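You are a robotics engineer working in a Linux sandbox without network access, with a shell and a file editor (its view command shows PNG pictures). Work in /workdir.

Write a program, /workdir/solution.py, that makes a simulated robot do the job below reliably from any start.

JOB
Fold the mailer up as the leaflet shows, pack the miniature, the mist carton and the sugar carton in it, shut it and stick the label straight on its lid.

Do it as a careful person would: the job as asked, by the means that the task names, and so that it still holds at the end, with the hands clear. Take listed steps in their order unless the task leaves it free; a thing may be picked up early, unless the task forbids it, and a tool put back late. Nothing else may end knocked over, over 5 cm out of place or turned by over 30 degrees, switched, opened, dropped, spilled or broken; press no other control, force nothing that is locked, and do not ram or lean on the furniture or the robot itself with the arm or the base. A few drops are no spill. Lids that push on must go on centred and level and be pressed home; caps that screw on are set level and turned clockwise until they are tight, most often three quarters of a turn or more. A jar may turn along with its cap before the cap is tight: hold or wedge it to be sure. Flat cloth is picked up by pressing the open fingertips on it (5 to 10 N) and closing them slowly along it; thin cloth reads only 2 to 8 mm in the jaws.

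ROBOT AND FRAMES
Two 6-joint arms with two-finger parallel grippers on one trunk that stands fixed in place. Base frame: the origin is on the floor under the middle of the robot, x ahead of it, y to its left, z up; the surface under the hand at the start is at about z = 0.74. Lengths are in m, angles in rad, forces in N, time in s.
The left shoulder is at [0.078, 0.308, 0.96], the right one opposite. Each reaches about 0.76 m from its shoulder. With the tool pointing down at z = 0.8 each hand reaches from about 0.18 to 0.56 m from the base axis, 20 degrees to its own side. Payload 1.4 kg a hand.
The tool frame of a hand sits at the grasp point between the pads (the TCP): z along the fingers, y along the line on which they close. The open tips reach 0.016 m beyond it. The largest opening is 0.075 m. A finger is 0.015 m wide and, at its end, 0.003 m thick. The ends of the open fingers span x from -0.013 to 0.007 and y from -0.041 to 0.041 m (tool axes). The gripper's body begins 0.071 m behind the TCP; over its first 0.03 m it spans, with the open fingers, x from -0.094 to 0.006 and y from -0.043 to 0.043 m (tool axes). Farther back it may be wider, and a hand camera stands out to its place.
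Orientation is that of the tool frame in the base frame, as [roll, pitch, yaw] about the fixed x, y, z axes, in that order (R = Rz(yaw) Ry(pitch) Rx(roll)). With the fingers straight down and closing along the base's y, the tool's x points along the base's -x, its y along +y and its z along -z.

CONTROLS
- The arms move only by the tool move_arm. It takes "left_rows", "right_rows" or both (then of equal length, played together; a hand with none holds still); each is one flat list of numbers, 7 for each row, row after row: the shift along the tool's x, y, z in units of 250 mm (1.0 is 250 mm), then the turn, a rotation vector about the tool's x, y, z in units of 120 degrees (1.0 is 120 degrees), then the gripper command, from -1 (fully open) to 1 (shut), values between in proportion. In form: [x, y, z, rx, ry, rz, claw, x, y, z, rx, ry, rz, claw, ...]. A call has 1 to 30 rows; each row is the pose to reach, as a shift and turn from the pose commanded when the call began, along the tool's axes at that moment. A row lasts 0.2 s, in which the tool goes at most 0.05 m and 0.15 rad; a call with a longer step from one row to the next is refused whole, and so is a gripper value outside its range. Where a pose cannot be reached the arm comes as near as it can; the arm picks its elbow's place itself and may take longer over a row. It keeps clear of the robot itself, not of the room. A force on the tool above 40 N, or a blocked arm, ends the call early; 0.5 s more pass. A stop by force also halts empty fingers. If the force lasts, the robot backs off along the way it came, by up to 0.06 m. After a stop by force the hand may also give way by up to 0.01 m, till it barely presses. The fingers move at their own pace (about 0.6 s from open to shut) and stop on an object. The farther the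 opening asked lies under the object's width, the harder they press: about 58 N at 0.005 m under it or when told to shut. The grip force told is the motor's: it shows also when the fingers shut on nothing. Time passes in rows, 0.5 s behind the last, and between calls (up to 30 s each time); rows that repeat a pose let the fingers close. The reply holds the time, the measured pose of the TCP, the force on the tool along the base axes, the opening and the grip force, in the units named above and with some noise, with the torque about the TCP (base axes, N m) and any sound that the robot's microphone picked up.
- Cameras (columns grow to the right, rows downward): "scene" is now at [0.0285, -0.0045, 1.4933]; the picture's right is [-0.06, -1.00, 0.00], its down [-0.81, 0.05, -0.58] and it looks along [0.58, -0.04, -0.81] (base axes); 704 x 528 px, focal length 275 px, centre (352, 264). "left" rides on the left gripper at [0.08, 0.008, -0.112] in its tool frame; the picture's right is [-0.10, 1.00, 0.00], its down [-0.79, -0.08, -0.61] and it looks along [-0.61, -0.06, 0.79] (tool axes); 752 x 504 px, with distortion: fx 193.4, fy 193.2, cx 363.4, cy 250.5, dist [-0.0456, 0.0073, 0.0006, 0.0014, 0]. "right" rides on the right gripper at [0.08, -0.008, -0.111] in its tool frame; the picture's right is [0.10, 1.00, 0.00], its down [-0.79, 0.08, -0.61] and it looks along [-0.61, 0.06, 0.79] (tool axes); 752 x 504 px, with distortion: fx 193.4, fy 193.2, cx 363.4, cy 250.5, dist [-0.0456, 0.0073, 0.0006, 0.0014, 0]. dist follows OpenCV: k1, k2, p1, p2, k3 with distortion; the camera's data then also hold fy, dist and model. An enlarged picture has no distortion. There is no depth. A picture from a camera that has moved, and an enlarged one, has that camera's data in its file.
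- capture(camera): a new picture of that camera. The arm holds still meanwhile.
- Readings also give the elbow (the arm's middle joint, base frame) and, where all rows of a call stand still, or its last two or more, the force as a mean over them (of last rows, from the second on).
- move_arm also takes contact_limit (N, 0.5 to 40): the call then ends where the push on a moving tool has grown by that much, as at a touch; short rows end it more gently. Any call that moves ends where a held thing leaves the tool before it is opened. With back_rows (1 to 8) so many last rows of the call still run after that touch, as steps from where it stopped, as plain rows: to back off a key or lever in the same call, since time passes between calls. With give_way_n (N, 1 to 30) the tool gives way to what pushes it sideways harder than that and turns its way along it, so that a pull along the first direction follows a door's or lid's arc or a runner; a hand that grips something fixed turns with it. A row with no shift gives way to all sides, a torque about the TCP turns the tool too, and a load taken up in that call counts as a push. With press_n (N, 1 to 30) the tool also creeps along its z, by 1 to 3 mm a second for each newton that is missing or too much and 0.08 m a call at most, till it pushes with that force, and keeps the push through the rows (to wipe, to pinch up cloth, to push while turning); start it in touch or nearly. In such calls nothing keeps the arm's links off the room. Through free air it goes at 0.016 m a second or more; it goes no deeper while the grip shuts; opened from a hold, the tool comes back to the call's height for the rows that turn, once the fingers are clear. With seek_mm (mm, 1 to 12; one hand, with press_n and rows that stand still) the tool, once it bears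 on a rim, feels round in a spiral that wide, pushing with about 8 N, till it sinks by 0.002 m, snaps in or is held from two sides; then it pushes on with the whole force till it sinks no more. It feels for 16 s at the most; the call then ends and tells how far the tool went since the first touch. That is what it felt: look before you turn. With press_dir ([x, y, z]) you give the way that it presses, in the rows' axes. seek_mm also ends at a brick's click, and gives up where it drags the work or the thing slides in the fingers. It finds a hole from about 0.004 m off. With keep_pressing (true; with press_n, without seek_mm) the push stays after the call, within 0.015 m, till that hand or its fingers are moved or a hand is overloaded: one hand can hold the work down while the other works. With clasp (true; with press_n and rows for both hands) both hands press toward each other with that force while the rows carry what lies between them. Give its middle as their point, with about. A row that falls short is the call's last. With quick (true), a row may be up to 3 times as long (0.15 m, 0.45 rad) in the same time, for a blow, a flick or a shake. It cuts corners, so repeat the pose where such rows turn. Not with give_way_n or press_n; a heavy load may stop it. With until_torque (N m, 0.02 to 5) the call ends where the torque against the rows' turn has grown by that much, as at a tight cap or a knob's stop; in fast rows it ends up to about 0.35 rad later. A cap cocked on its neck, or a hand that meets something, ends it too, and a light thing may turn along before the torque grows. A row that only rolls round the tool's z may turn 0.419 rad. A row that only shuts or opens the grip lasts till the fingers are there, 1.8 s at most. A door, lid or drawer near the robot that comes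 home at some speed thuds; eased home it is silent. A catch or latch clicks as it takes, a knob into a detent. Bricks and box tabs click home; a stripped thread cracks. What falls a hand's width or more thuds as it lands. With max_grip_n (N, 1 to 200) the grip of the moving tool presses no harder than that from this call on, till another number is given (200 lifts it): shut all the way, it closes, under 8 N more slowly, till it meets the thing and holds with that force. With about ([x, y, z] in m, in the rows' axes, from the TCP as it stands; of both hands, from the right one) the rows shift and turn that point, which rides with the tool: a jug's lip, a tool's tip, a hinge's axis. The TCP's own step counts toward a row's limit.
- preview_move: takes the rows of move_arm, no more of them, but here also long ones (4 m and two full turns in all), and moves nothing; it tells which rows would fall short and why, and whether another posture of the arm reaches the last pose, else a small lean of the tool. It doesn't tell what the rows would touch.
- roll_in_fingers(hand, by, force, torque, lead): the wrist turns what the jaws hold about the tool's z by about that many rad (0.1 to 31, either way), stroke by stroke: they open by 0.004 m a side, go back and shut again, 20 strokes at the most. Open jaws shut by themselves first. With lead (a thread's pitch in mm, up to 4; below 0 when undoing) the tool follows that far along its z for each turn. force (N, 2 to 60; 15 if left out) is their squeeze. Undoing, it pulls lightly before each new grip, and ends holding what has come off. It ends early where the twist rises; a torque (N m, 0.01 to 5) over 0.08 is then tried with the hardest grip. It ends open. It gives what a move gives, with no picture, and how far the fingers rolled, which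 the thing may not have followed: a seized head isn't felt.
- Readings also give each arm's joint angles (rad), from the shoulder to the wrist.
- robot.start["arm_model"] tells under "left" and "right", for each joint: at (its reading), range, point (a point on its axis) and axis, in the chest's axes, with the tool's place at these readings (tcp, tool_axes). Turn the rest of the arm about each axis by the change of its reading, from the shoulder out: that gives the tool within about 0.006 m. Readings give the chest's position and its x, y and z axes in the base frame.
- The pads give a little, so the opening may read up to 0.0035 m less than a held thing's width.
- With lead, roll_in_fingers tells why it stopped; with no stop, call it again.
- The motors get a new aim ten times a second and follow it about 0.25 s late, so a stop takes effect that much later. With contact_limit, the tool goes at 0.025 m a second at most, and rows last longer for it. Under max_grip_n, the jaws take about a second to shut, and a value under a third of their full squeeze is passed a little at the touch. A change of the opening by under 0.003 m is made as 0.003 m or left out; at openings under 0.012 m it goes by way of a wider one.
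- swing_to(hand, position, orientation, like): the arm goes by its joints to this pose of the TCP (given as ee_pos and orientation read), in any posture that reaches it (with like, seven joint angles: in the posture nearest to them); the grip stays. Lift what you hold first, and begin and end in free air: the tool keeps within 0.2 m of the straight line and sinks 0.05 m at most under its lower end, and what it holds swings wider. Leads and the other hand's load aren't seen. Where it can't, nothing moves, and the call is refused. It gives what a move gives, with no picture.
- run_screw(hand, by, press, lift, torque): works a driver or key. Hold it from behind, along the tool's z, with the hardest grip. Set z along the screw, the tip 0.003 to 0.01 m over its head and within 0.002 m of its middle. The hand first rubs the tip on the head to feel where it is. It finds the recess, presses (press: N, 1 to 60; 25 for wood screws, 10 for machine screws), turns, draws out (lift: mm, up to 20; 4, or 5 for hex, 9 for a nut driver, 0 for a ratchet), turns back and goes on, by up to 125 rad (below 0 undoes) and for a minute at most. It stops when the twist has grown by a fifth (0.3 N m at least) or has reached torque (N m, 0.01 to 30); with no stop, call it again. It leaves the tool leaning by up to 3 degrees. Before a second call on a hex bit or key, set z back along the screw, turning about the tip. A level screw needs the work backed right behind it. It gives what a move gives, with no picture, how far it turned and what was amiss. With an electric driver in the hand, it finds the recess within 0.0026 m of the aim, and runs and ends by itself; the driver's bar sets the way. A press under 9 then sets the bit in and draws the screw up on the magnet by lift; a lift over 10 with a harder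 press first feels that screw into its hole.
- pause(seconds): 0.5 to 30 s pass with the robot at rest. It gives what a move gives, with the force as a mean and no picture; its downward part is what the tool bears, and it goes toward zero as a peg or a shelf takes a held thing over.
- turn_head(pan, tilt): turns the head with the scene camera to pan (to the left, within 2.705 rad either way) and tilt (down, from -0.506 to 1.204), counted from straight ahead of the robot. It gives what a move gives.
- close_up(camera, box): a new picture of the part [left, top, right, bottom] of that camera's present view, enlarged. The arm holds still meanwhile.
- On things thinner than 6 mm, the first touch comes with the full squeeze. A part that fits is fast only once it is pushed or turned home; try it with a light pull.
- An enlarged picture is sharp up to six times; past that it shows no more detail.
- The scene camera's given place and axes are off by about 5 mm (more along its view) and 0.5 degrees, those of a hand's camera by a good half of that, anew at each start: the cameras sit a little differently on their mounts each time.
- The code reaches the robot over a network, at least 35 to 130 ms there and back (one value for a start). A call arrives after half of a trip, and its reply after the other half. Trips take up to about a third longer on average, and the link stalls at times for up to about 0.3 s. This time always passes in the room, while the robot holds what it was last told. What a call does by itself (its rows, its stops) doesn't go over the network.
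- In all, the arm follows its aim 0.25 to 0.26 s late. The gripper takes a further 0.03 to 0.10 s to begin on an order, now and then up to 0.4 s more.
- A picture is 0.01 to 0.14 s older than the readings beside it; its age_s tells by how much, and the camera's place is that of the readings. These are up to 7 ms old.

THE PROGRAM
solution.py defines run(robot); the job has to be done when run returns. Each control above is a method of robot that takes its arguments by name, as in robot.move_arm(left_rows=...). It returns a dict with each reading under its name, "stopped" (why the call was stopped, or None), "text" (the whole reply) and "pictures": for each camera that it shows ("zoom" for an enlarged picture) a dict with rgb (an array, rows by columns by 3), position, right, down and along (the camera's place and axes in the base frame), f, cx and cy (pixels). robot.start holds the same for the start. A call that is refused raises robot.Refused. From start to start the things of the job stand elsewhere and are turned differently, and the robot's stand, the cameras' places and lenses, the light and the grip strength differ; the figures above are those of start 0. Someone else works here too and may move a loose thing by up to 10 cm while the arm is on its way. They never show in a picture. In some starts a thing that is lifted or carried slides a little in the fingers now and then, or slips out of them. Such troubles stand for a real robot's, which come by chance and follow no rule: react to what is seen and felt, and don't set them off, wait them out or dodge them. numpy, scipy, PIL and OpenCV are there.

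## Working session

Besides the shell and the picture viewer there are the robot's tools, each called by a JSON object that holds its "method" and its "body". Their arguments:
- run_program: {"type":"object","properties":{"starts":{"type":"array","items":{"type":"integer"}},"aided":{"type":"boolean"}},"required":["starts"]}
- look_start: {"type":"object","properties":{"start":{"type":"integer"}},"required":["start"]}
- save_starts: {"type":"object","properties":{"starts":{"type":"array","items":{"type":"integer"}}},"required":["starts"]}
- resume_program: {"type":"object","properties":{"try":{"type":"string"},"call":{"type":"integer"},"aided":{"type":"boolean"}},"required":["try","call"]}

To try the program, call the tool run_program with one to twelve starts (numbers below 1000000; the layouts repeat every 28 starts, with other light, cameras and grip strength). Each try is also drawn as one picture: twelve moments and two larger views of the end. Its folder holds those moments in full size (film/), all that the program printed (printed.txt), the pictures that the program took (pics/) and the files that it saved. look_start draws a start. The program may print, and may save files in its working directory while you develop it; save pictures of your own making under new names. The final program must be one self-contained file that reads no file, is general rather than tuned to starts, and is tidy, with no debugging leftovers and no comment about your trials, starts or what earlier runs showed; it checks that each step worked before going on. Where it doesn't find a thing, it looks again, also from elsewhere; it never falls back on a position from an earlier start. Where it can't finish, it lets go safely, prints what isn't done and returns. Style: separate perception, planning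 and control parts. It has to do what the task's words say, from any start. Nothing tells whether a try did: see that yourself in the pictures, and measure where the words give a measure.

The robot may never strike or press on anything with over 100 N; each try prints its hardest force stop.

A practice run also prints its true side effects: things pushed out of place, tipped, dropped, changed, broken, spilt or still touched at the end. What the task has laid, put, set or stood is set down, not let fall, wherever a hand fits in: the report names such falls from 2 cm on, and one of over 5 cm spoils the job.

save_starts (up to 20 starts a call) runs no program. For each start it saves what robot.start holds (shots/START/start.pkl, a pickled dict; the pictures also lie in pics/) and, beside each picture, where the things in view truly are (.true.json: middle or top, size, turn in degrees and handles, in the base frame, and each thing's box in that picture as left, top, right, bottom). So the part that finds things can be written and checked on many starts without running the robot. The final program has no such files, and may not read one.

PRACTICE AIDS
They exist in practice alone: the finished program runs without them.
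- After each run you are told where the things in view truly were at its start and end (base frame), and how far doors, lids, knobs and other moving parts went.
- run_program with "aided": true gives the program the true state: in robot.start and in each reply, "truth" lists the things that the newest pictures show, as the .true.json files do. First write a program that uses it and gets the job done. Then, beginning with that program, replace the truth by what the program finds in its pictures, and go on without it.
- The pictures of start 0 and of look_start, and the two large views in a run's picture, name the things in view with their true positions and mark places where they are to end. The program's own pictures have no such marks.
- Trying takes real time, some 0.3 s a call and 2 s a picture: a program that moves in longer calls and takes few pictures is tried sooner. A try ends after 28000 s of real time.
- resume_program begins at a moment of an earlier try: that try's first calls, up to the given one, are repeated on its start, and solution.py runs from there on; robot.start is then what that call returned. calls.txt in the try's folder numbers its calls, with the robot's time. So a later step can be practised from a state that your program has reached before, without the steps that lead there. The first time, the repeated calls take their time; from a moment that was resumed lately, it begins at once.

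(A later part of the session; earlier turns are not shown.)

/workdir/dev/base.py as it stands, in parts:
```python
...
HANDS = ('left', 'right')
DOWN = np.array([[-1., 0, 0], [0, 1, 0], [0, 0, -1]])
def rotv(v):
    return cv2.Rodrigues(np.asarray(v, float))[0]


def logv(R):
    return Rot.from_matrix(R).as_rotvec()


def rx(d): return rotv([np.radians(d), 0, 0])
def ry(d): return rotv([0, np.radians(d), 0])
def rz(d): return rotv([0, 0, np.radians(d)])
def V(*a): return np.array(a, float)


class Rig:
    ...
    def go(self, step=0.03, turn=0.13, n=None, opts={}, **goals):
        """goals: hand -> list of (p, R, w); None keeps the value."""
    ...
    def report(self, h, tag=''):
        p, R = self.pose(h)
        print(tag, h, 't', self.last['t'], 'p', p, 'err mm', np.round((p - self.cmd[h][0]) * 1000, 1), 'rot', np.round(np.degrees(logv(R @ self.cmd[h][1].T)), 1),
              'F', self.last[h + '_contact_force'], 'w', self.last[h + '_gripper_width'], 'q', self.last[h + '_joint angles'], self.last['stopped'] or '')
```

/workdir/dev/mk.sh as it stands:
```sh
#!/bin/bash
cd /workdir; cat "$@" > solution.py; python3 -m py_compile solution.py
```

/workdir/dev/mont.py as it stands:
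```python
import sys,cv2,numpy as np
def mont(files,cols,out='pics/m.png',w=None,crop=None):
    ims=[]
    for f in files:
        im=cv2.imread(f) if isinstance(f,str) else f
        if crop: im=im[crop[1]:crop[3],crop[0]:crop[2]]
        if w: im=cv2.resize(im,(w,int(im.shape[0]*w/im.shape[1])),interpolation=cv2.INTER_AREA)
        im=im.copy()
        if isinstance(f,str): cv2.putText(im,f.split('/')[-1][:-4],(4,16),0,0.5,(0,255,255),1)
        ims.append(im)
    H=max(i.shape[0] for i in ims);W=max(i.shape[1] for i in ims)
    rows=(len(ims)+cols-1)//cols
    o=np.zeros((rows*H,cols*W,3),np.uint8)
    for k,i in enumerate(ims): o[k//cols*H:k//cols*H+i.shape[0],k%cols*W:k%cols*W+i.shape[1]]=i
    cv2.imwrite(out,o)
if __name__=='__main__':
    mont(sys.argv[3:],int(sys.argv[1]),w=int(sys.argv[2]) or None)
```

View /workdir/pics/m.png

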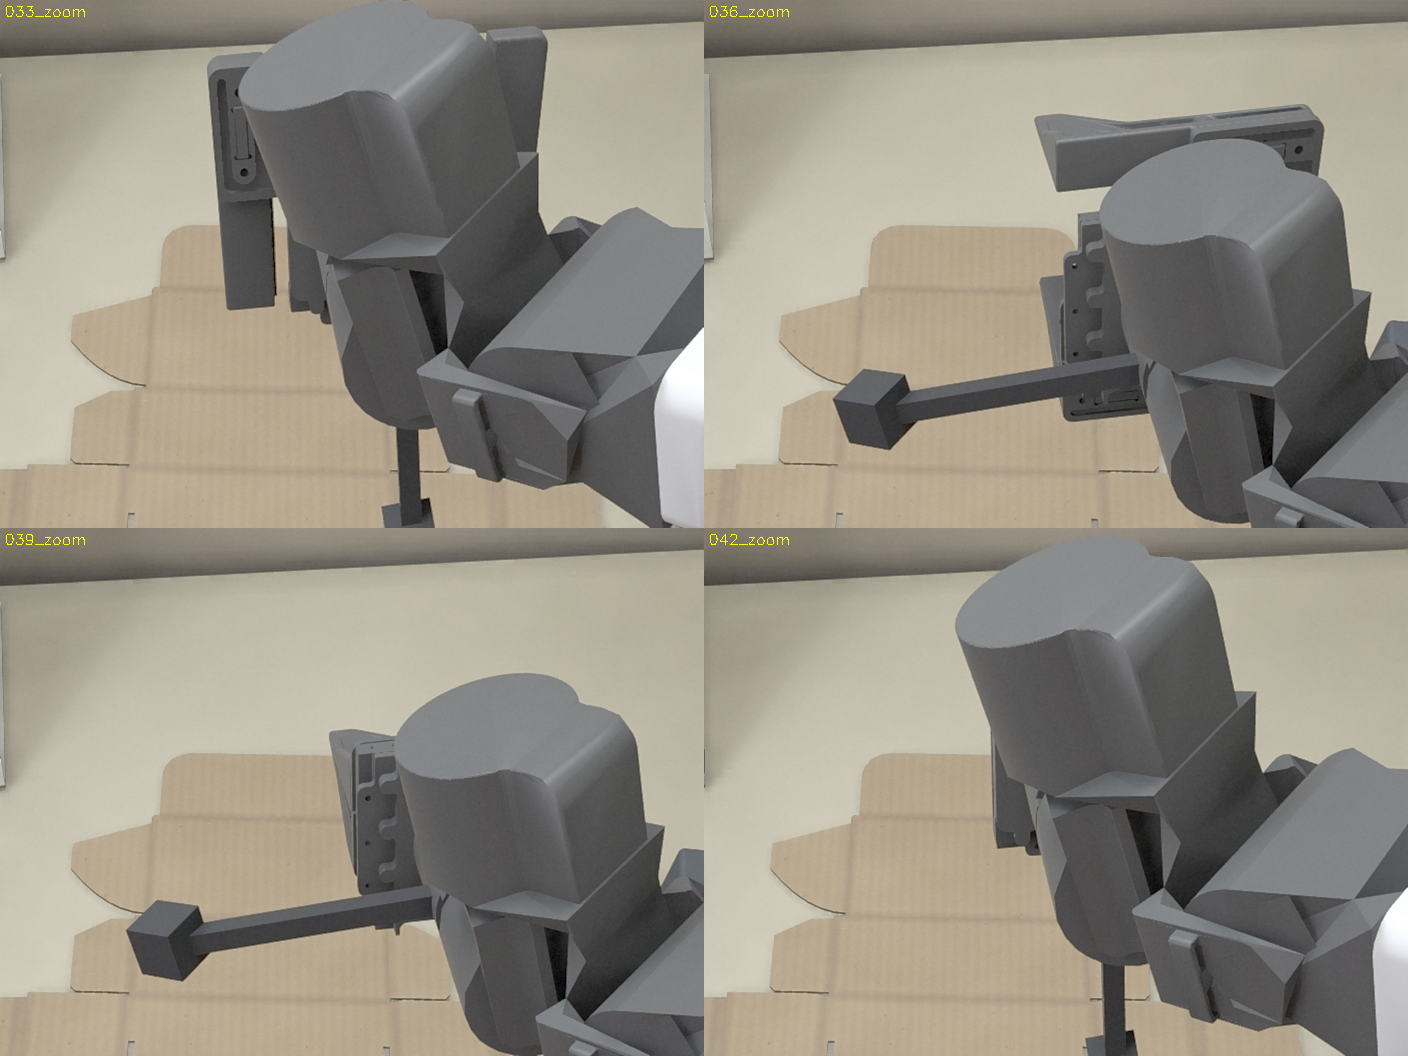

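```bash
cd /workdir; cat > dev/kin.py <<'EOF'


SIDE = {'left': 1., 'right': -1.}
Q_LO = np.array([-2.583, -1.536, 0.035, -1.536, 0.035, -2.059])
Q_HI = np.array([3.019, 2.059, 3.054, 1.536, 3.107, 2.059])
UPPER, FORE, FORE_BEND, WRIST = 0.264, 0.2522, 0.2402, 0.0738
TOOL = V(0.044, 0., 0.1667)


def fk(h, q, links=False):
    s = SIDE[h]
    A = rotv([0, 0, -s * q[0]])
    def arm(a): return A @ V(np.sin(a), 0, np.cos(a))
    sh = V(0.06, 0.3 * s, 0.96) + A @ V(0.02, 0, 0)
    el = sh + UPPER * arm(q[1])
    wr = el + FORE * arm(q[1] + q[2] - FORE_BEND)
    w = wr + WRIST * arm(q[1] + q[2] + q[3])
    R = A @ rotv([0, q[1] + q[2] + q[3], 0]) @ rotv([-s * (q[4] - np.pi / 2), 0, 0]) @ rotv([0, 0, -s * q[5]])
    p = w + R @ TOOL
    return (p, R, (sh, el, wr, w)) if links else (p, R)


def ik(h, p, R):
    """Joint angles and the least distance to a joint limit (negative: out of reach)."""
    s = SIDE[h]
    w = p - R @ TOOL - V(0.06, 0.3 * s, 0.96)
    yaw = np.arctan2(w[1], w[0])
    B = rotv([0, 0, -yaw]) @ R
    pitch = np.arctan2(B[0, 2], B[2, 2]) % (2 * np.pi)
    tilt = -np.arcsin(np.clip(B[1, 2], -1, 1))
    roll = np.arctan2(B[1, 0], B[1, 1])
    r = np.hypot(w[0], w[1]) - 0.02 - WRIST * np.sin(pitch)
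    z = w[2] - WRIST * np.cos(pitch)
    c = (r * r + z * z - UPPER ** 2 - FORE ** 2) / (2 * UPPER * FORE)
    e = np.arccos(np.clip(c, -1, 1))
    q1 = np.arctan2(r, z) - np.arctan2(FORE * np.sin(e), UPPER + FORE * np.cos(e))
    q = V(-s * yaw, q1, e + FORE_BEND, pitch - q1 - e - FORE_BEND, np.pi / 2 - s * tilt, -s * roll)
    return q, min(np.min(q - Q_LO), np.min(Q_HI - q), 3 * (1 - c))


def joints(reply, h):
    return np.delete(np.array(reply[h + '_joint angles'], float), 2)
EOF
cat > /tmp/t.py <<'EOF'
exec(open('dev/base.py').read()); exec(open('dev/kin.py').read())
import pickle
for i in range(4):
    s=pickle.load(open(f'shots/{i}/start.pkl','rb'))
    for h in HANDS:
        q=joints(s,h); p,R=fk(h,q); R0=Rot.from_euler('xyz',s[h+'_orientation']).as_matrix()
        print((p-s[h+'_ee_pos'])*1000, np.degrees(logv(R@R0.T)), ik(h,np.array(s[h+'_ee_pos']),R0)[0]-q)
print(ik('right',V(0.40,-0.10,0.85),rx(60)@DOWN), '0.15, 0.637, 1.869, 0.384, 0.552, 0.284')
print(ik('right',V(0.40,-0.10,0.85),ry(-40)@DOWN), '0.635, 0.255,  2.176, 0.122, 1.953, 0.517')
EOF
python3 /tmp/t.py
```

```text
[-0.2144 -0.0845 -0.2673] [-0.0461  0.0304 -0.0321] [ 0.0003  0.0001 -0.0012  0.0004  0.0005  0.0008]
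[0.2061 0.0053 0.152 ] [-0.0183 -0.1228  0.0912] [-0.0004  0.0012 -0.0006  0.0015 -0.0005  0.0012]
[-0.1996  0.1643 -0.4266] [ 0.0502  0.0956 -0.034 ] [ 0.     -0.0006 -0.0014  0.0002 -0.0006  0.0006]
[-0.2184  0.1072 -0.4518] [-0.0438  0.075   0.0249] [-0.0005 -0.0011 -0.0005  0.      0.0001 -0.0001]
[-0.1194  0.212  -0.3632] [-0.0278  0.0446  0.0336] [ 0.001   0.0005 -0.0021  0.0011  0.0008  0.0004]
[-0.2024 -0.4791 -0.5807] [-0.1667  0.1594 -0.035 ] [ 0.0004 -0.0021  0.0001 -0.002  -0.0008 -0.0002]
[-0.1925  0.1084 -0.1484] [-0.0161 -0.0373  0.0246] [ 0.001   0.0008 -0.0013  0.001   0.0006  0.0006]
[-0.0607 -0.0099 -0.1163] [ 0.0503 -0.013   0.0244] [ 0.0002  0.0008 -0.0014  0.0012  0.0007  0.0007]
(array([0.1439, 0.6497, 1.8758, 0.3727, 0.5412, 0.282 ]), np.float64(0.5062271484982014)) 0.15, 0.637, 1.869, 0.384, 0.552, 0.284
(array([0.6437, 0.2598, 2.1777, 0.1129, 1.9668, 0.5217]), np.float64(0.8762513604578523)) 0.635, 0.255,  2.176, 0.122, 1.953, 0.517
```

```bash
cd /workdir; cat > dev/dbg.py <<'EOF'


import pickle
LOG = []


def project(c, P):
    d = np.atleast_2d(P) - c['position']
    z = d @ c['along']
    return np.stack([c['cx'] + c['f'] * (d @ c['right']) / z, c['cy'] + c['f'] * (d @ c['down']) / z], 1)


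def zoom_at(g, P, size=0.2, tag=''):
    c = g.scene
    u, v = project(c, P)[0]
    r = max(size / 2 * c['f'] / ((P - c['position']) @ c['along']), 10)
    box = [int(max(u - r * 4 / 3, 0)), int(max(v - r, 0)), int(min(u + r * 4 / 3, 704)), int(min(v + r, 528))]
    rep = g.robot.close_up(camera='scene', box=box)
    LOG.append(dict(tag=tag, cam='zoom', pic=rep['pictures']['zoom'], read={k: v for k, v in g.last.items() if k != 'pictures'}, cmd=dict(g.cmd), truth=rep.get('truth')))
    return rep


def shoot(g, cam, tag=''):
    rep = g.robot.capture(camera=cam)
    if cam == 'scene':
        g.scene = rep['pictures']['scene']
    LOG.append(dict(tag=tag, cam=cam, pic=rep['pictures'][cam], read={k: v for k, v in g.last.items() if k != 'pictures'}, cmd=dict(g.cmd), truth=rep.get('truth')))
    return rep


def save():
    pickle.dump(LOG, open('log.pkl', 'wb'))
EOF
cat > dev/e2.py <<'EOF'

def run(robot):
    g = Rig(robot)
    g.go(right=[(V(0.25,-0.45,0.98), DOWN, 0.075)], left=[(V(0.25,0.45,0.98), DOWN, 0.075)])
    robot.turn_head(pan=0.0, tilt=1.1)
    shoot(g,'scene')
    M=V(0.425,-0.045,0.741)
    zoom_at(g,M+V(0.05,0,0),0.42,'blank')
    for dx in (-0.05,0.06,0.17):
        for dy in (-0.14,0,0.14):
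            zoom_at(g,M+V(dx,dy,0),0.14,'part')
    print(robot.preview_move(right_rows=[0.1,0,0,0,0,0,-1])['text'])
    print(robot.preview_move(right_rows=[0.1,0,0,0,0,0,-1,-4,0,0,0,0,0,-1]))
    # side views of the gripper
    for roll,w in [(0,0.075),(0,0.0),(90,0.0),(90,0.075),(-90,0.075),(-90,0.0),(45,0.03)]:
        R=rx(80)@DOWN@rz(roll); p=V(0.33,-0.05,1.0)+R@V(0.044,0,0)
        print(ik('right',p,R))
        g.go(right=[(p,R,w)]); g.report('right')
        zoom_at(g,p+R@V(-0.03,0,-0.05),0.2,'grip')
    g.go(right=[(V(0.35,-0.15,0.95),DOWN,0.075)])
    rng=np.random.default_rng(0)
    for h in ('right','left'):
        n=0
        while n<22:
            p=M+V(rng.uniform(-0.1,0.08),rng.uniform(-0.12,0.12),rng.uniform(0.07,0.16))
            R=rx(SIDE[h]*rng.uniform(-55,15))@ry(rng.uniform(-35,20))@rz(rng.uniform(-100,100))@DOWN
            if ik(h,p,R)[1]<0.1 or (p+R@V(0.08,0,-0.11))[2]<0.85 or (p+R@V(-0.094,0,-0.07))[2]<0.80: continue
            p0,R0=g.cmd[h]; d=logv(R0.T@R)
            if min(ik(h,p0+s*(p-p0),R0@rotv(s*d))[1] for s in np.linspace(0,1,15))<0.05: continue
            n+=1
            g.go(**{h:[(p,R,[0.075,0.0,0.04][n%3])]}); g.report(h,n)
            shoot(g,h,'cal')
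        g.go(**{h:[(V(0.35,0.15*SIDE[h],0.95), DOWN, 0.075),(V(0.25,0.45*SIDE[h],0.98), DOWN, 0.075)]})
    save()
EOF
dev/mk.sh dev/base.py dev/kin.py dev/dbg.py dev/e2.py
```

```text
(no output)
```

{"method": "run_program", "body": {"starts": [5]}}

```text
start 5: the program ran to its end; ended at 159 s after 120 calls; force stops 0; side effects: none; picture: runs/004_start5/film.png
truly, at the start (base frame, m): mailer middle [0.425, -0.045, 0.741], turned -96.0 degrees; miniature middle [0.374, 0.265, 0.75], turned -5.0 degrees; mailer inside top [0.429, -0.046, 0.743], turned -96.0 degrees; mist carton middle [0.59, 0.196, 0.748], turned -11.0 degrees; sugar carton middle [0.428, 0.373, 0.748], turned 153.0 degrees; label middle [0.407, -0.37, 0.815], turned -101.0 degrees; label feeder middle [0.456, -0.38, 0.777], turned -101.0 degrees; mailer right inner wall middle [0.405, -0.244, 0.741], turned to -0.0 degrees (shut 90.0, open 0.0); mailer right wall top middle [0.409, -0.208, 0.741], turned to -0.0 degrees (shut 90.0, open 0.0); mailer right front ear middle [0.336, -0.147, 0.741], turned to -0.0 degrees (shut 90.0, open 0.0); mailer right outer wall middle [0.412, -0.172, 0.741], turned to -0.0 degrees (shut 90.0, open 0.0); mailer right back ear middle [0.492, -0.163, 0.741], turned to 0.0 degrees (shut 90.0, open 0.0)
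truly, at the end (base frame, m): mailer middle [0.425, -0.045, 0.741], turned -96.0 degrees; miniature middle [0.374, 0.265, 0.75], turned -5.0 degrees; mailer inside top [0.429, -0.046, 0.743], turned -96.0 degrees; mist carton middle [0.59, 0.196, 0.748], turned -11.0 degrees; sugar carton middle [0.428, 0.373, 0.748], turned 153.0 degrees; label middle [0.407, -0.37, 0.815], turned -101.0 degrees; label feeder middle [0.456, -0.38, 0.777], turned -101.0 degrees; mailer right inner wall middle [0.405, -0.244, 0.741], turned to -0.0 degrees (shut 90.0, open 0.0); mailer right wall top middle [0.409, -0.208, 0.741], turned to -0.0 degrees (shut 90.0, open 0.0); mailer right outer wall middle [0.412, -0.172, 0.741], turned to -0.0 degrees (shut 90.0, open 0.0); mailer right front ear middle [0.336, -0.147, 0.741], turned to -0.0 degrees (shut 90.0, open 0.0); mailer right back ear middle [0.492, -0.163, 0.741], turned to 0.0 degrees (shut 90.0, open 0.0); mailer left inner wall middle [0.444, 0.154, 0.741], turned to -0.0 degrees (shut 90.0, open 0.0); mailer right lid wing middle [0.571, -0.166, 0.741], turned to 0.0 degrees (shut 90.0, open 0.0); mailer left wall top middle [0.441, 0.118, 0.741], turned to -0.0 degrees (shut 90.0, open 0.0)
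truly, parts that move: mailer right inner wall turns from 90 (shut) to 0 (open) degrees: -0 at the start, -0 to -0 on the way, -0 at the end; mailer right wall top turns from 90 (shut) to 0 (open) degrees: -0 at the start, -0 to -0 on the way, -0 at the end; mailer right front ear turns from 90 (shut) to 0 (open) degrees: -0 at the start, -0 to -0 on the way, -0 at the end; mailer right outer wall turns from 90 (shut) to 0 (open) degrees: -0 at the start, -0 to -0 on the way, -0 at the end; mailer right back ear turns from 90 (shut) to 0 (open) degrees: 0 at the start, 0 to 0 on the way, 0 at the end; mailer left inner wall turns from 90 (shut) to 0 (open) degrees: -0 at the start, -0 to -0 on the way, -0 at the end; mailer left wall top turns from 90 (shut) to 0 (open) degrees: -0 at the start, -0 to -0 on the way, -0 at the end; mailer front wall turns from 90 (shut) to 0 (open) degrees: 0 at the start, 0 to 0 on the way, 0 at the end
0, 1.941, -0.044, 1.196, -0.716] 
8 left t 116.9 p [ 0.4879 -0.0519  0.8926] err mm [-1.6 -1.2  3.9] rot [ 0.1 -0.8 -0.6] F [-3.3, 1.9, -0.7] w 0.04 q [0.646, 0.867, 0.0, 0.972, 0.967, 1.695, 1.566] 
9 left t 119.6 p [ 0.428  -0.1379  0.847 ] err mm [0.3 4.6 0.8] rot [0.7 0.4 1.1] F [-2.7, 2.4, -0.1] w 0.0751 q [0.689, 0.859, 0.0, 1.41, 0.127, 1.08, 0.728] 
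10 left t 122.9 p [ 0.3994 -0.0268  0.8255] err mm [-1.9 -2.5  3.5] rot [-0.4 -0.3 -0.9] F [-3.7, 3.6, 1.3] w 0.0 q [0.714, 1.009, 0.0, 0.93, 1.346, 1.676, 1.841] 
11 left t 124.2 p [ 0.4828 -0.0261  0.8195] err mm [-3.6 -1.1  4.9] rot [ 0.4 -0.2 -0. ] F [-1.7, 0.9, -0.9] w 0.0403 q [0.565, 1.065, 0.0, 0.873, 1.101, 1.538, 1.707] 
12 left t 127.4 p [0.4203 0.0296 0.8961] err mm [-0.5 -0.6 -4.6] rot [0.5 0.7 0.4] F [1.8, -1.2, 0.8] w 0.0748 q [0.552, 0.337, 0.0, 1.885, 0.269, 1.414, 0.36] 
13 left t 129.3 p [ 0.4616 -0.0592  0.8694] err mm [1.1 0.4 5.4] rot [ 0.3 -0.8  0.8] F [-3.0, 1.7, 0.4] w 0.0 q [0.534, 0.967, 0.0, 0.988, 0.773, 0.864, -0.108] 
14 left t 131.2 p [0.36   0.0409 0.857 ] err mm [ 0.7 -1.2 -4.8] rot [-0.   0.9  0.8] F [2.2, -1.1, -0.5] w 0.0403 q [0.606, 0.668, 0.0, 1.431, 1.054, 1.119, -0.873] 
15 left t 135.5 p [ 0.4677 -0.0291  0.8334] err mm [0.6 2.3 2.4] rot [ 0.  -0.2 -0.1] F [-2.0, 1.8, 0.2] w 0.0751 q [0.648, 0.62, 0.0, 1.784, 0.098, 1.733, 1.424] 
16 left t 137.2 p [ 0.453  -0.011   0.8641] err mm [-1.  -1.1 -1.9] rot [0.4 0.4 0.5] F [-0.9, -0.3, 1.0] w 0.0 q [0.44, 0.579, 0.0, 1.934, -0.176, 1.068, 1.103] 
17 left t 138.9 p [0.3933 0.0726 0.8856] err mm [-2.7 -0.5 -8.5] rot [ 0.8  0.8 -0. ] F [1.0, -1.2, -0.4] w 0.0403 q [0.248, 0.473, 0.0, 1.909, 0.485, 0.852, 1.059] 
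18 left t 143.4 p [ 0.4748 -0.0241  0.8607] err mm [1.9 0.5 6.8] rot [-0.8 -0.3  0.5] F [0.2, -0.2, 0.9] w 0.0731 q [0.702, 0.55, 0.0, 1.84, -0.077, 1.51, -0.757] 
19 left t 146.3 p [ 0.427  -0.1189  0.9014] err mm [-2.4  0.2  2.6] rot [ 0.4 -0.6 -0.3] F [-0.1, 0.7, -0.3] w 0.0 q [0.679, 0.721, 0.0, 1.386, 0.309, 1.105, 0.56] 
20 left t 148.6 p [0.368  0.0132 0.865 ] err mm [ 1.2 -1.5 -3.9] rot [-0.1  0.5  0.5] F [1.1, -1.4, 0.3] w 0.04 q [0.853, 0.442, 0.0, 1.784, 0.508, 1.913, 0.297] 
21 left t 151.3 p [ 0.4183 -0.0619  0.8186] err mm [-0.3  0.7  3.9] rot [ 0.2 -0.7  0.4] F [-3.6, 1.6, 0.5] w 0.0751 q [0.604, 1.07, 0.0, 0.949, 0.946, 0.824, -0.614] 
22 left t 155.0 p [0.4777 0.0291 0.8516] err mm [-0.7 -3.2  5.4] rot [-0.8 -0.9 -0.8] F [-1.1, 0.4, -0.1] w 0.0 q [0.368, 1.197, 0.0, 0.597, 1.372, 1.138, 0.941]
```

```bash
cd /workdir; d=$(ls -d runs/* | tail -1); echo $d; head -20 $d/printed.txt | cut -c1-700; ls $d; ls $d/pics | grep zoom.png | tr '\n' ' '
```

```text
runs/004_start5
every row is in reach
{'stopped': None, 'text': 'right hand would fall short: row 2 (row 2: joint 4 at its end (1 is at the shoulder); short by 0.831 m and 0.0 rad; no clear posture reaches the last pose from here)', 'right hand would fall short': 'row 2 (row 2: joint 4 at its end (1 is at the shoulder); short by 0.831 m and 0.0 rad; no clear posture reaches the last pose from here)', 'pictures': {}}
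(array([ 0.3078,  0.0109,  2.4767, -0.3897,  0.3525,  1.0708]), np.float64(0.3174623260539541))
 right t 7.7 p [ 0.2904 -0.0508  1.0014] err mm [ 4.4 -0.8  1.4] rot [ 0.  -0.7 -0.8] F [-0.2, -0.1, 0.1] w 0.0751 q [0.304, 0.01, 0.0, 2.471, -0.396, 0.361, 1.072] 
(array([ 0.3078,  0.0109,  2.4767, -0.3897,  0.3525,  1.0708]), np.float64(0.3174623260539541))
 right t 9.0 p [ 0.289  -0.0502  1.0014] err mm [ 3.  -0.2  1.4] rot [ 0.  -0.5 -0.5] F [0.6, 0.4, 0.7] w 0.0 q [0.305, 0.01, 0.0, 2.471, -0.391, 0.36, 1.072] 
(array([ 0.3078,  0.0109,  2.4767, -0.3897,  0.3525,  2.6416]), np.float64(-0.5826422424613975))
 right t 11.6 p [ 0.3129 -0.0453  1.0252] err mm [-17.1  -2.9 -18.1] rot [ -0.5 -30.9   5.8] F [0.1, 1.4, -1.1] w 0.0 q [0.297, 0.059, 0.0, 2.463, -0.382, 0.346, 2.051] 
(array([ 0.3078,  0.0109,  2.4767, -0.3897,  0.3525,  2.6416]), np.float64(-0.5826422424613975))
 right t 12.9 p [ 0.3134 -0.0452  1.0256] err mm [-16.6  -2.8 -17.7] rot [ -0.4 -30.5   5.8] F [-0.7, -0.3, -0.2] w 0.0748 q [0.297, 0.061, 0.0, 2.461, -0.379, 0.344, 2.054] 
(array([ 0.3078,  0.0109,  2.4767, -0.3897,  0.3525, -0.5   ]), np.float64(0.3174623260539541))
 right t 18.9 p [ 0.3618 -0.06    0.9539] err mm [31.8 -2.4 -2.8] rot [ -0.3 -30.3   5.7] F [1.1, -0.8, 0.0] w 0.0748 q [0.288, 0.063, 0.0, 2.442, -0.351, 0.335, -1.094] 
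(array([ 0.3078,  0.0109,  2.4767, -0.3897,  0.3525, -0.5   ]), np.float64(0.3174623260539541))
 right t 20.2 p [ 0.3612 -0.0598  0.9531] err mm [31.2 -2.2 -3.6] rot [ -0.3 -30.2   5.7] F [0.9, 0.2, 0.4] w 0.0 q [0.29, 0.065, 0.0, 2.445, -0.354, 0.335, -1.094] 
(array([ 0.3078,  0.0109,  2.4767, -0.3897,  0.3525,  1.8562]), np.float64(0.20275592093605077))
 right t 24.7 p [ 0.2966 -0.0507  1.0005] err mm [ -2.3  -6.1 -30.1] rot [ -0.4 -30.6   5.9] F [0.4, 0.5, 0.7] w 0.0299 q [0.291, 0.068, 0.0, 2.442, -0.358, 0.337, 1.257] 
1 right t 30.2 p [ 0.4728 -0.0579  0.8586] err mm [93.9  5.7 45.1] rot [ -0.4 -30.6   5.6] F [-1.7, -0.1, -0.9] w 0.0 q [0.342, 0.548, 0.0, 1.81, 0.131, 0.927, -0.29] 
2 right t 33.1 p [ 0.5304 -0.0613  0.9031] err mm [81.5 10.4 79.9] rot [  0.2 -31.3   6.2] F [-2.5, -2.0, 0.2] w 0.04 q [0.452, 0.562, 0.0, 1.525, 0.415, 1.724, 0.934] 
3 right t 34.8 p [0.4564 0.0525 0.9342] err mm [43.9  4.  39.1] rot [ -1.2 -30.5   5.7] F [3.4, 1.4, 0.7] w 0.0748 q [0.604, 0.497, 0.0, 1.595, 0.321, 1.407, 1.056] 
4 right t 37.7 p [ 0.5062 -0.0745  0.9052] err mm [74.2  9.4 59. ] rot [ -0.1 -29.7   5.4] F [-0.4, 1.0, -0.2] w 0.0 q [0.654, 0.492, 0.0, 1.751, 0.126, 2.133, -0.103] 
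calls.txt
film
film.png
log.pkl
pics
printed.txt
solution.py
004_zoom.png 005_zoom.png 006_zoom.png 007_zoom.png 008_zoom.png 009_zoom.png 010_zoom.png 011_zoom.png 012_zoom.png 013_zoom.png 018_zoom.png 020_zoom.png 022_zoom.png 025_zoom.png 028_zoom.png 030_zoom.png 033_zoom.png 
```

```bash
cd /workdir; P=runs/004_start5/pics; python3 dev/mont.py 2 0 $P/018_zoom.png $P/020_zoom.png $P/028_zoom.png $P/030_zoom.png; python3 -c "
import cv2
im=cv2.imread('pics/m.png'); cv2.imwrite('pics/m.png',(255*(im/255.)**0.6).astype('uint8'))"
```

```text
(no output)
```

View /workdir/pics/m.png

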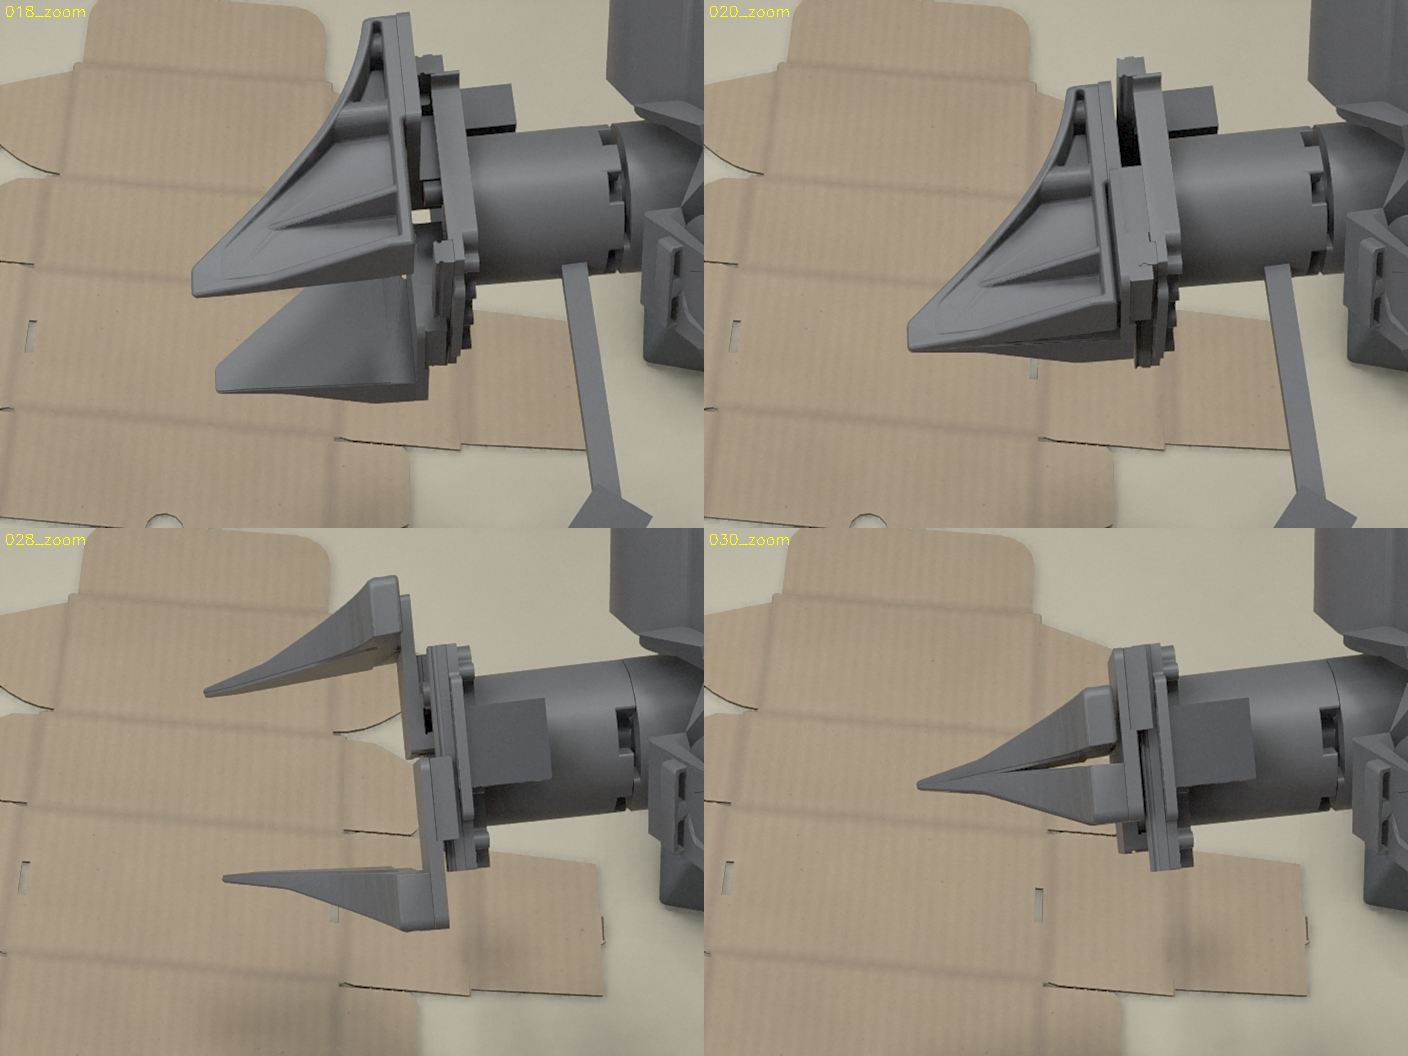

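```bash
cd /workdir; cat > dev/off.py <<'EOF'
import sys,os,glob
for f in ('base','kin','dbg'): exec(open(f'/workdir/dev/{f}.py').read())
sys.path.insert(0,'/workdir/dev')
from mont import mont
def lastrun(): return sorted(glob.glob('/workdir/runs/*'))[-1]
def load(d=None): return pickle.load(open((d or lastrun())+'/log.pkl','rb'))
def bgr(c): return cv2.cvtColor(np.ascontiguousarray(c['rgb']),cv2.COLOR_RGB2BGR)
def rect(c,O,ex,ey,xr,yr,res):
    xs=np.arange(xr[0],xr[1],res); ys=np.arange(yr[1],yr[0],-res)
    X,Y=np.meshgrid(xs,ys); P=O+X[...,None]*ex+Y[...,None]*ey
    uv=project(c,P.reshape(-1,3)).reshape(*X.shape,2).astype(np.float32)
    im=cv2.remap(bgr(c),uv[...,0],uv[...,1],cv2.INTER_CUBIC)
    ok=(uv[...,0]>2)&(uv[...,1]>2)&(uv[...,0]<c['rgb'].shape[1]-3)&(uv[...,1]<c['rgb'].shape[0]-3)
    return im,ok
def grid(im,xr,yr,res,step=0.01,lab=2):
    im=im.copy(); o=im.copy()
    for k in range(int(np.ceil(xr[0]/step)),int(xr[1]/step)+1):
        u=int(round((k*step-xr[0])/res)); cv2.line(o,(u,0),(u,im.shape[0]),(255,0,0) if k%5==0 else (255,255,0),1)
        if k%lab==0: cv2.putText(im,str(round(k*step*1000)),(u+1,12),0,0.4,(0,0,255),1);cv2.putText(o,str(round(k*step*1000)),(u+1,12),0,0.4,(0,0,255),1)
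    for k in range(int(np.ceil(yr[0]/step)),int(yr[1]/step)+1):
        v=int(round((yr[1]-k*step)/res)); cv2.line(o,(0,v),(im.shape[1],v),(255,0,0) if k%5==0 else (255,255,0),1)
        if k%lab==0: cv2.putText(im,str(round(k*step*1000)),(1,v-1),0,0.4,(0,0,255),1);cv2.putText(o,str(round(k*step*1000)),(1,v-1),0,0.4,(0,0,255),1)
    return cv2.addWeighted(im,0.7,o,0.3,0)
def readpose(r,h): return np.array(r[h+'_ee_pos']),Rot.from_euler('xyz',r[h+'_orientation']).as_matrix()
EOF
cat > /tmp/t.py <<'EOF'
exec(open('dev/off.py').read())
L=load('runs/004_start5')
G=[l for l in L if l['tag']=='grip']
out=[]
for i,ax,off in ((1,0,V(0,0,0)),(5,1,V(-0.005,0,0))):
    p,R=readpose(G[i]['read'],'right')
    xr=(-0.13,0.03); yr=(-0.10,0.04) if ax==0 else (-0.07,0.07)
    im,_=rect(G[i]['pic'],p+R@off,R[:,2],R[:,ax],xr,yr,0.0002)
    out.append(grid((255*(im/255.)**0.6).astype('uint8'),xr,yr,0.0002))
mont(out,2)
Z=[l for l in L if l['tag']=='part']
a=np.radians(-96); ex=V(np.cos(a),np.sin(a),0); ey=V(-np.sin(a),np.cos(a),0)
xr=(-0.25,0.25); yr=(-0.13,0.27)
acc=0;wt=0
for z in Z+[L[1]]:
    im,ok=rect(z['pic'],V(0.425,-0.045,0.743),ex,ey,xr,yr,0.0003)
    w=ok*(1. if z['tag']=='part' else 1e-3)
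    acc=acc+im*w[...,None]; wt=wt+w
im=(acc/np.maximum(wt,1e-6)[...,None]).astype('uint8')
cv2.imwrite('pics/blank_raw.png',im)
cv2.imwrite('pics/blank.png',grid(im,xr,yr,0.0003))
EOF
python3 /tmp/t.py
```

```text
(no output)
```

View /workdir/pics/m.png

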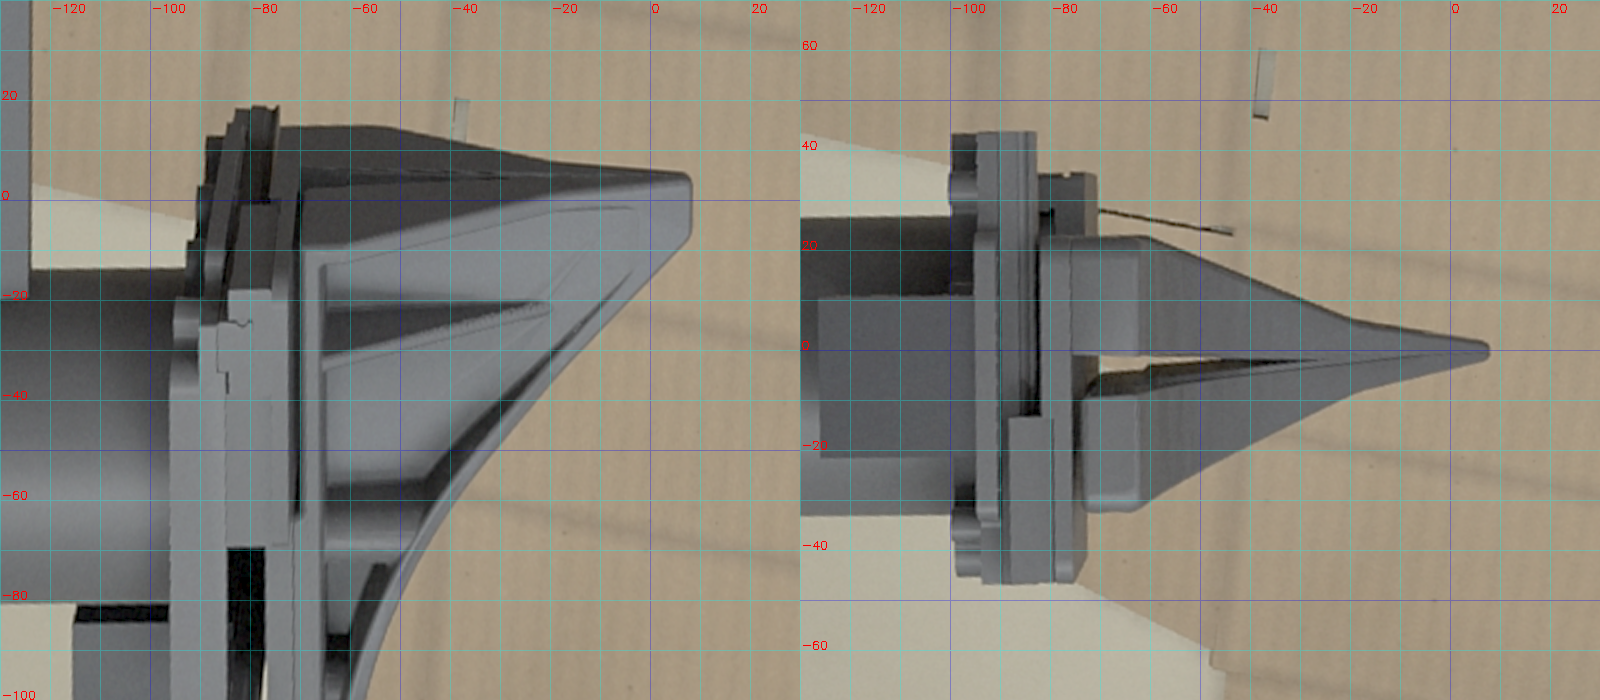

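View /workdir/pics/blank.png

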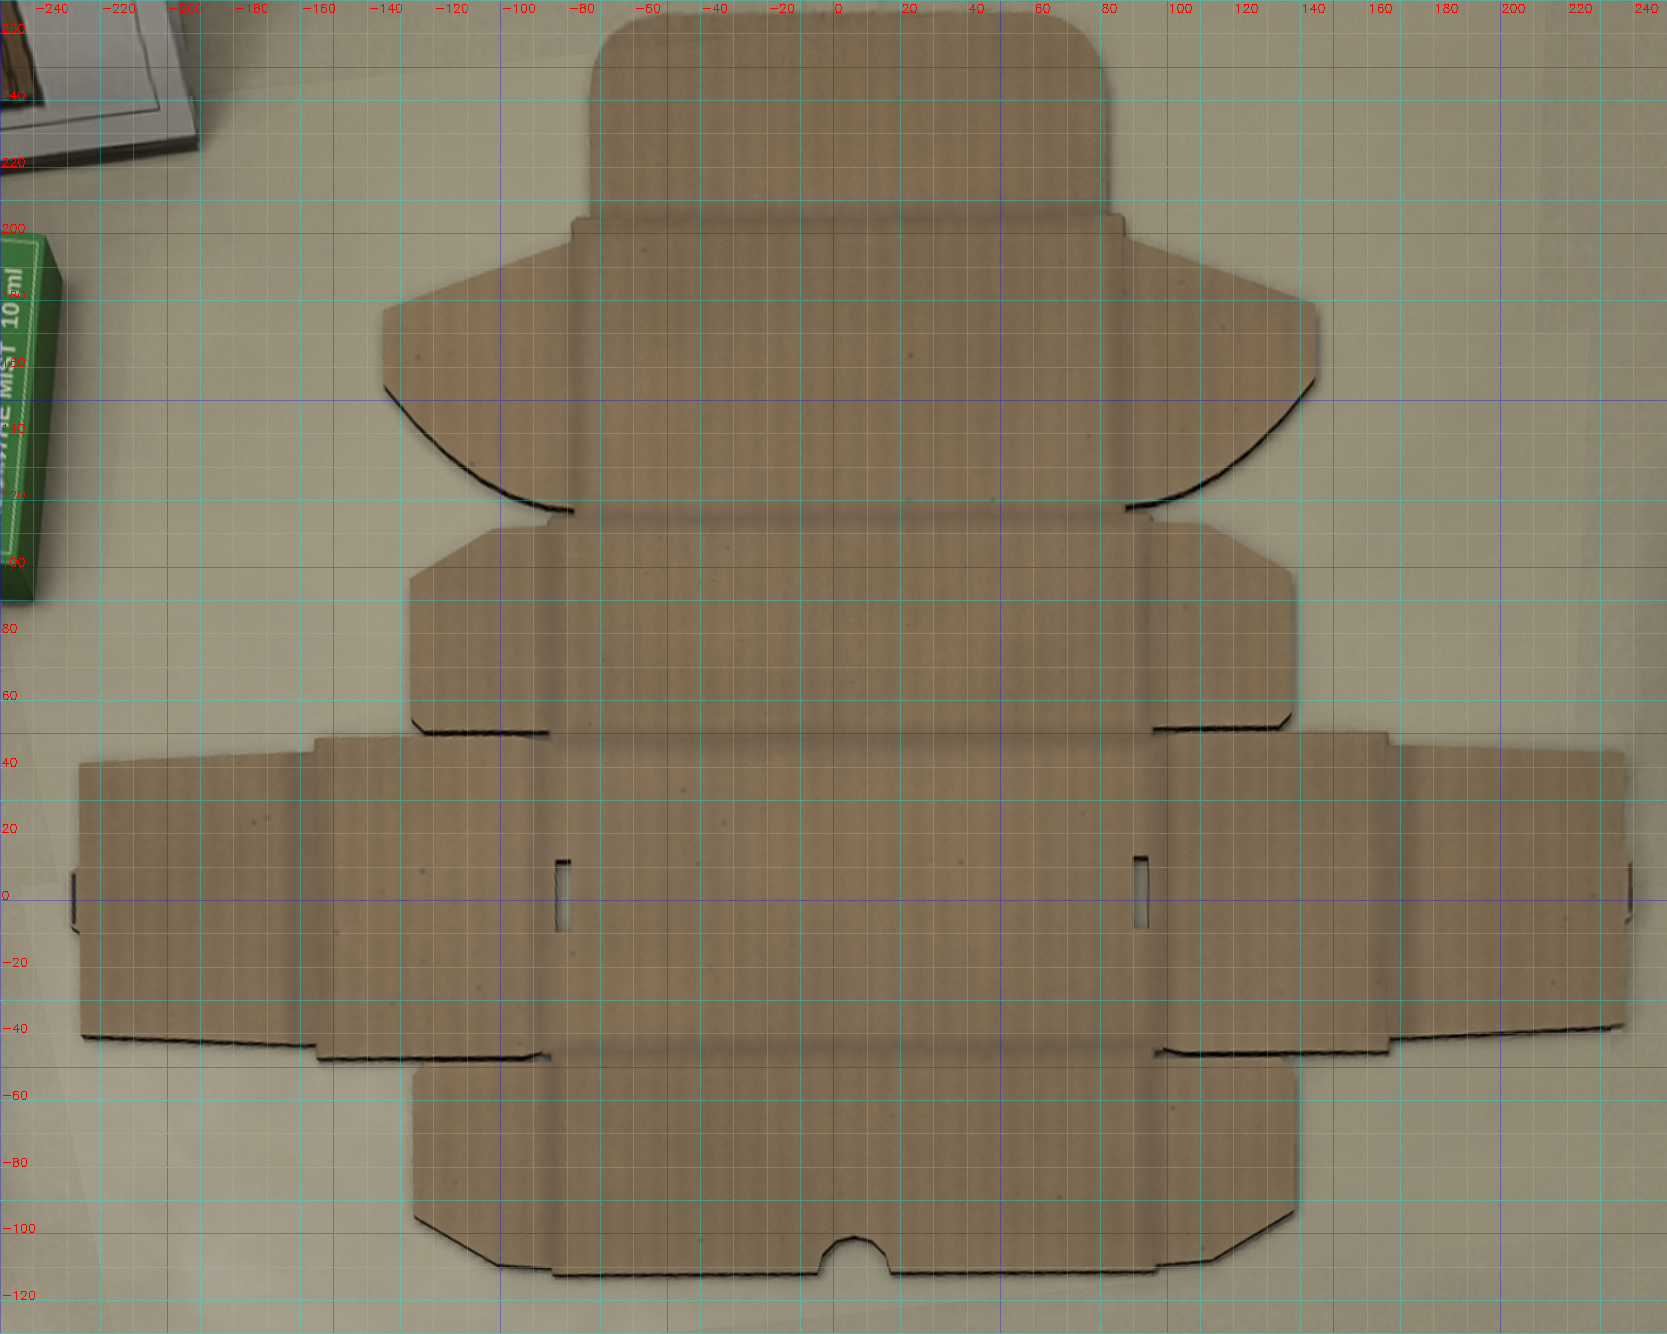

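```bash
cd /workdir; cat > dev/geom.py <<'EOF'


# Right half of the blank's outline in its own frame (mm): x to the right, y toward the lid.
HALF = np.array([(0, -102), (5.5, -103.5), (9.5, -107.5), (11, -113), (90.5, -113), (90.5, -111.5), (107, -110.5), (132, -95.3), (132, -48),
                 (160.5, -48), (160.5, -44.3), (231.5, -41), (231.5, 41), (160.5, 44.3), (160.5, 48), (132, 48), (132, 95.3), (107, 110.5),
                 (90.5, 111.5), (90.5, 114.5), (83, 114.5), (83, 116), (92, 117), (102, 120.3), (112, 126), (122, 133.8), (131, 142.5), (139.7, 153.5),
                 (139.7, 176.5), (82.7, 196.5), (82.7, 203.5), (78, 203.5), (78, 241), (76, 250), (71, 258), (63, 263), (54, 265), (0, 265)]) / 1000
OUTLINE = np.vstack([HALF, HALF[-2:0:-1] * [-1, 1]])
TABLE, CARD = 0.74, 0.003
EOF
cat >> dev/off.py <<'EOF'
exec(open('/workdir/dev/geom.py').read())
def proj(c,P):
    d=np.atleast_2d(P)-c['position']; z=d@c['along']
    x=d@c['right']/z; y=d@c['down']/z
    if 'dist' in c and c['dist'] is not None:
        k1,k2,p1,p2,k3=c['dist']; r2=x*x+y*y; s=1+k1*r2+k2*r2*r2+k3*r2**3
        x,y=x*s+2*p1*x*y+p2*(r2+2*x*x), y*s+p1*(r2+2*y*y)+2*p2*x*y
    return np.stack([c['cx']+c['f']*x,c['cy']+c.get('fy',c['f'])*y],1)
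def dens(poly,step=0.004):
    o=[]
    for a,b in zip(poly,np.roll(poly,-1,0)):
        n=max(1,int(np.linalg.norm(b-a)/step))
        o+=[a+(b-a)*k/n for k in range(n)]
    return np.array(o)
def world(P2,M,yaw,z=0.743):
    return np.c_[P2@rz(yaw)[:2,:2].T+M[:2],np.full(len(P2),z)]
EOF
cat > /tmp/t.py <<'EOF'
exec(open('dev/off.py').read())
L=load('runs/004_start5')
C=[l for l in L if l['tag']=='cal']
out=[]
for l in [C[i] for i in (0,3,7,22,26,31)]:
    im=bgr(l['pic'])
    for u in proj(l['pic'],world(dens(OUTLINE),V(0.425,-0.045),-96)):
        if np.abs(u).max()<2000: cv2.circle(im,tuple(np.round(u).astype(int)),1,(0,0,255),-1)
    p,R=readpose(l['read'],l['cam']); w=l['read'][l['cam']+'_gripper_width']
    for s in (-1,1):
      for z in (0.008,0.016):
        u=proj(l['pic'],p+R@V(0.005,s*w/2,z))[0]; cv2.circle(im,tuple(np.round(u).astype(int)),1,(0,255,0),-1)
    out.append(im)
mont(out,2)
EOF
python3 /tmp/t.py
```

```text
(no output)
```

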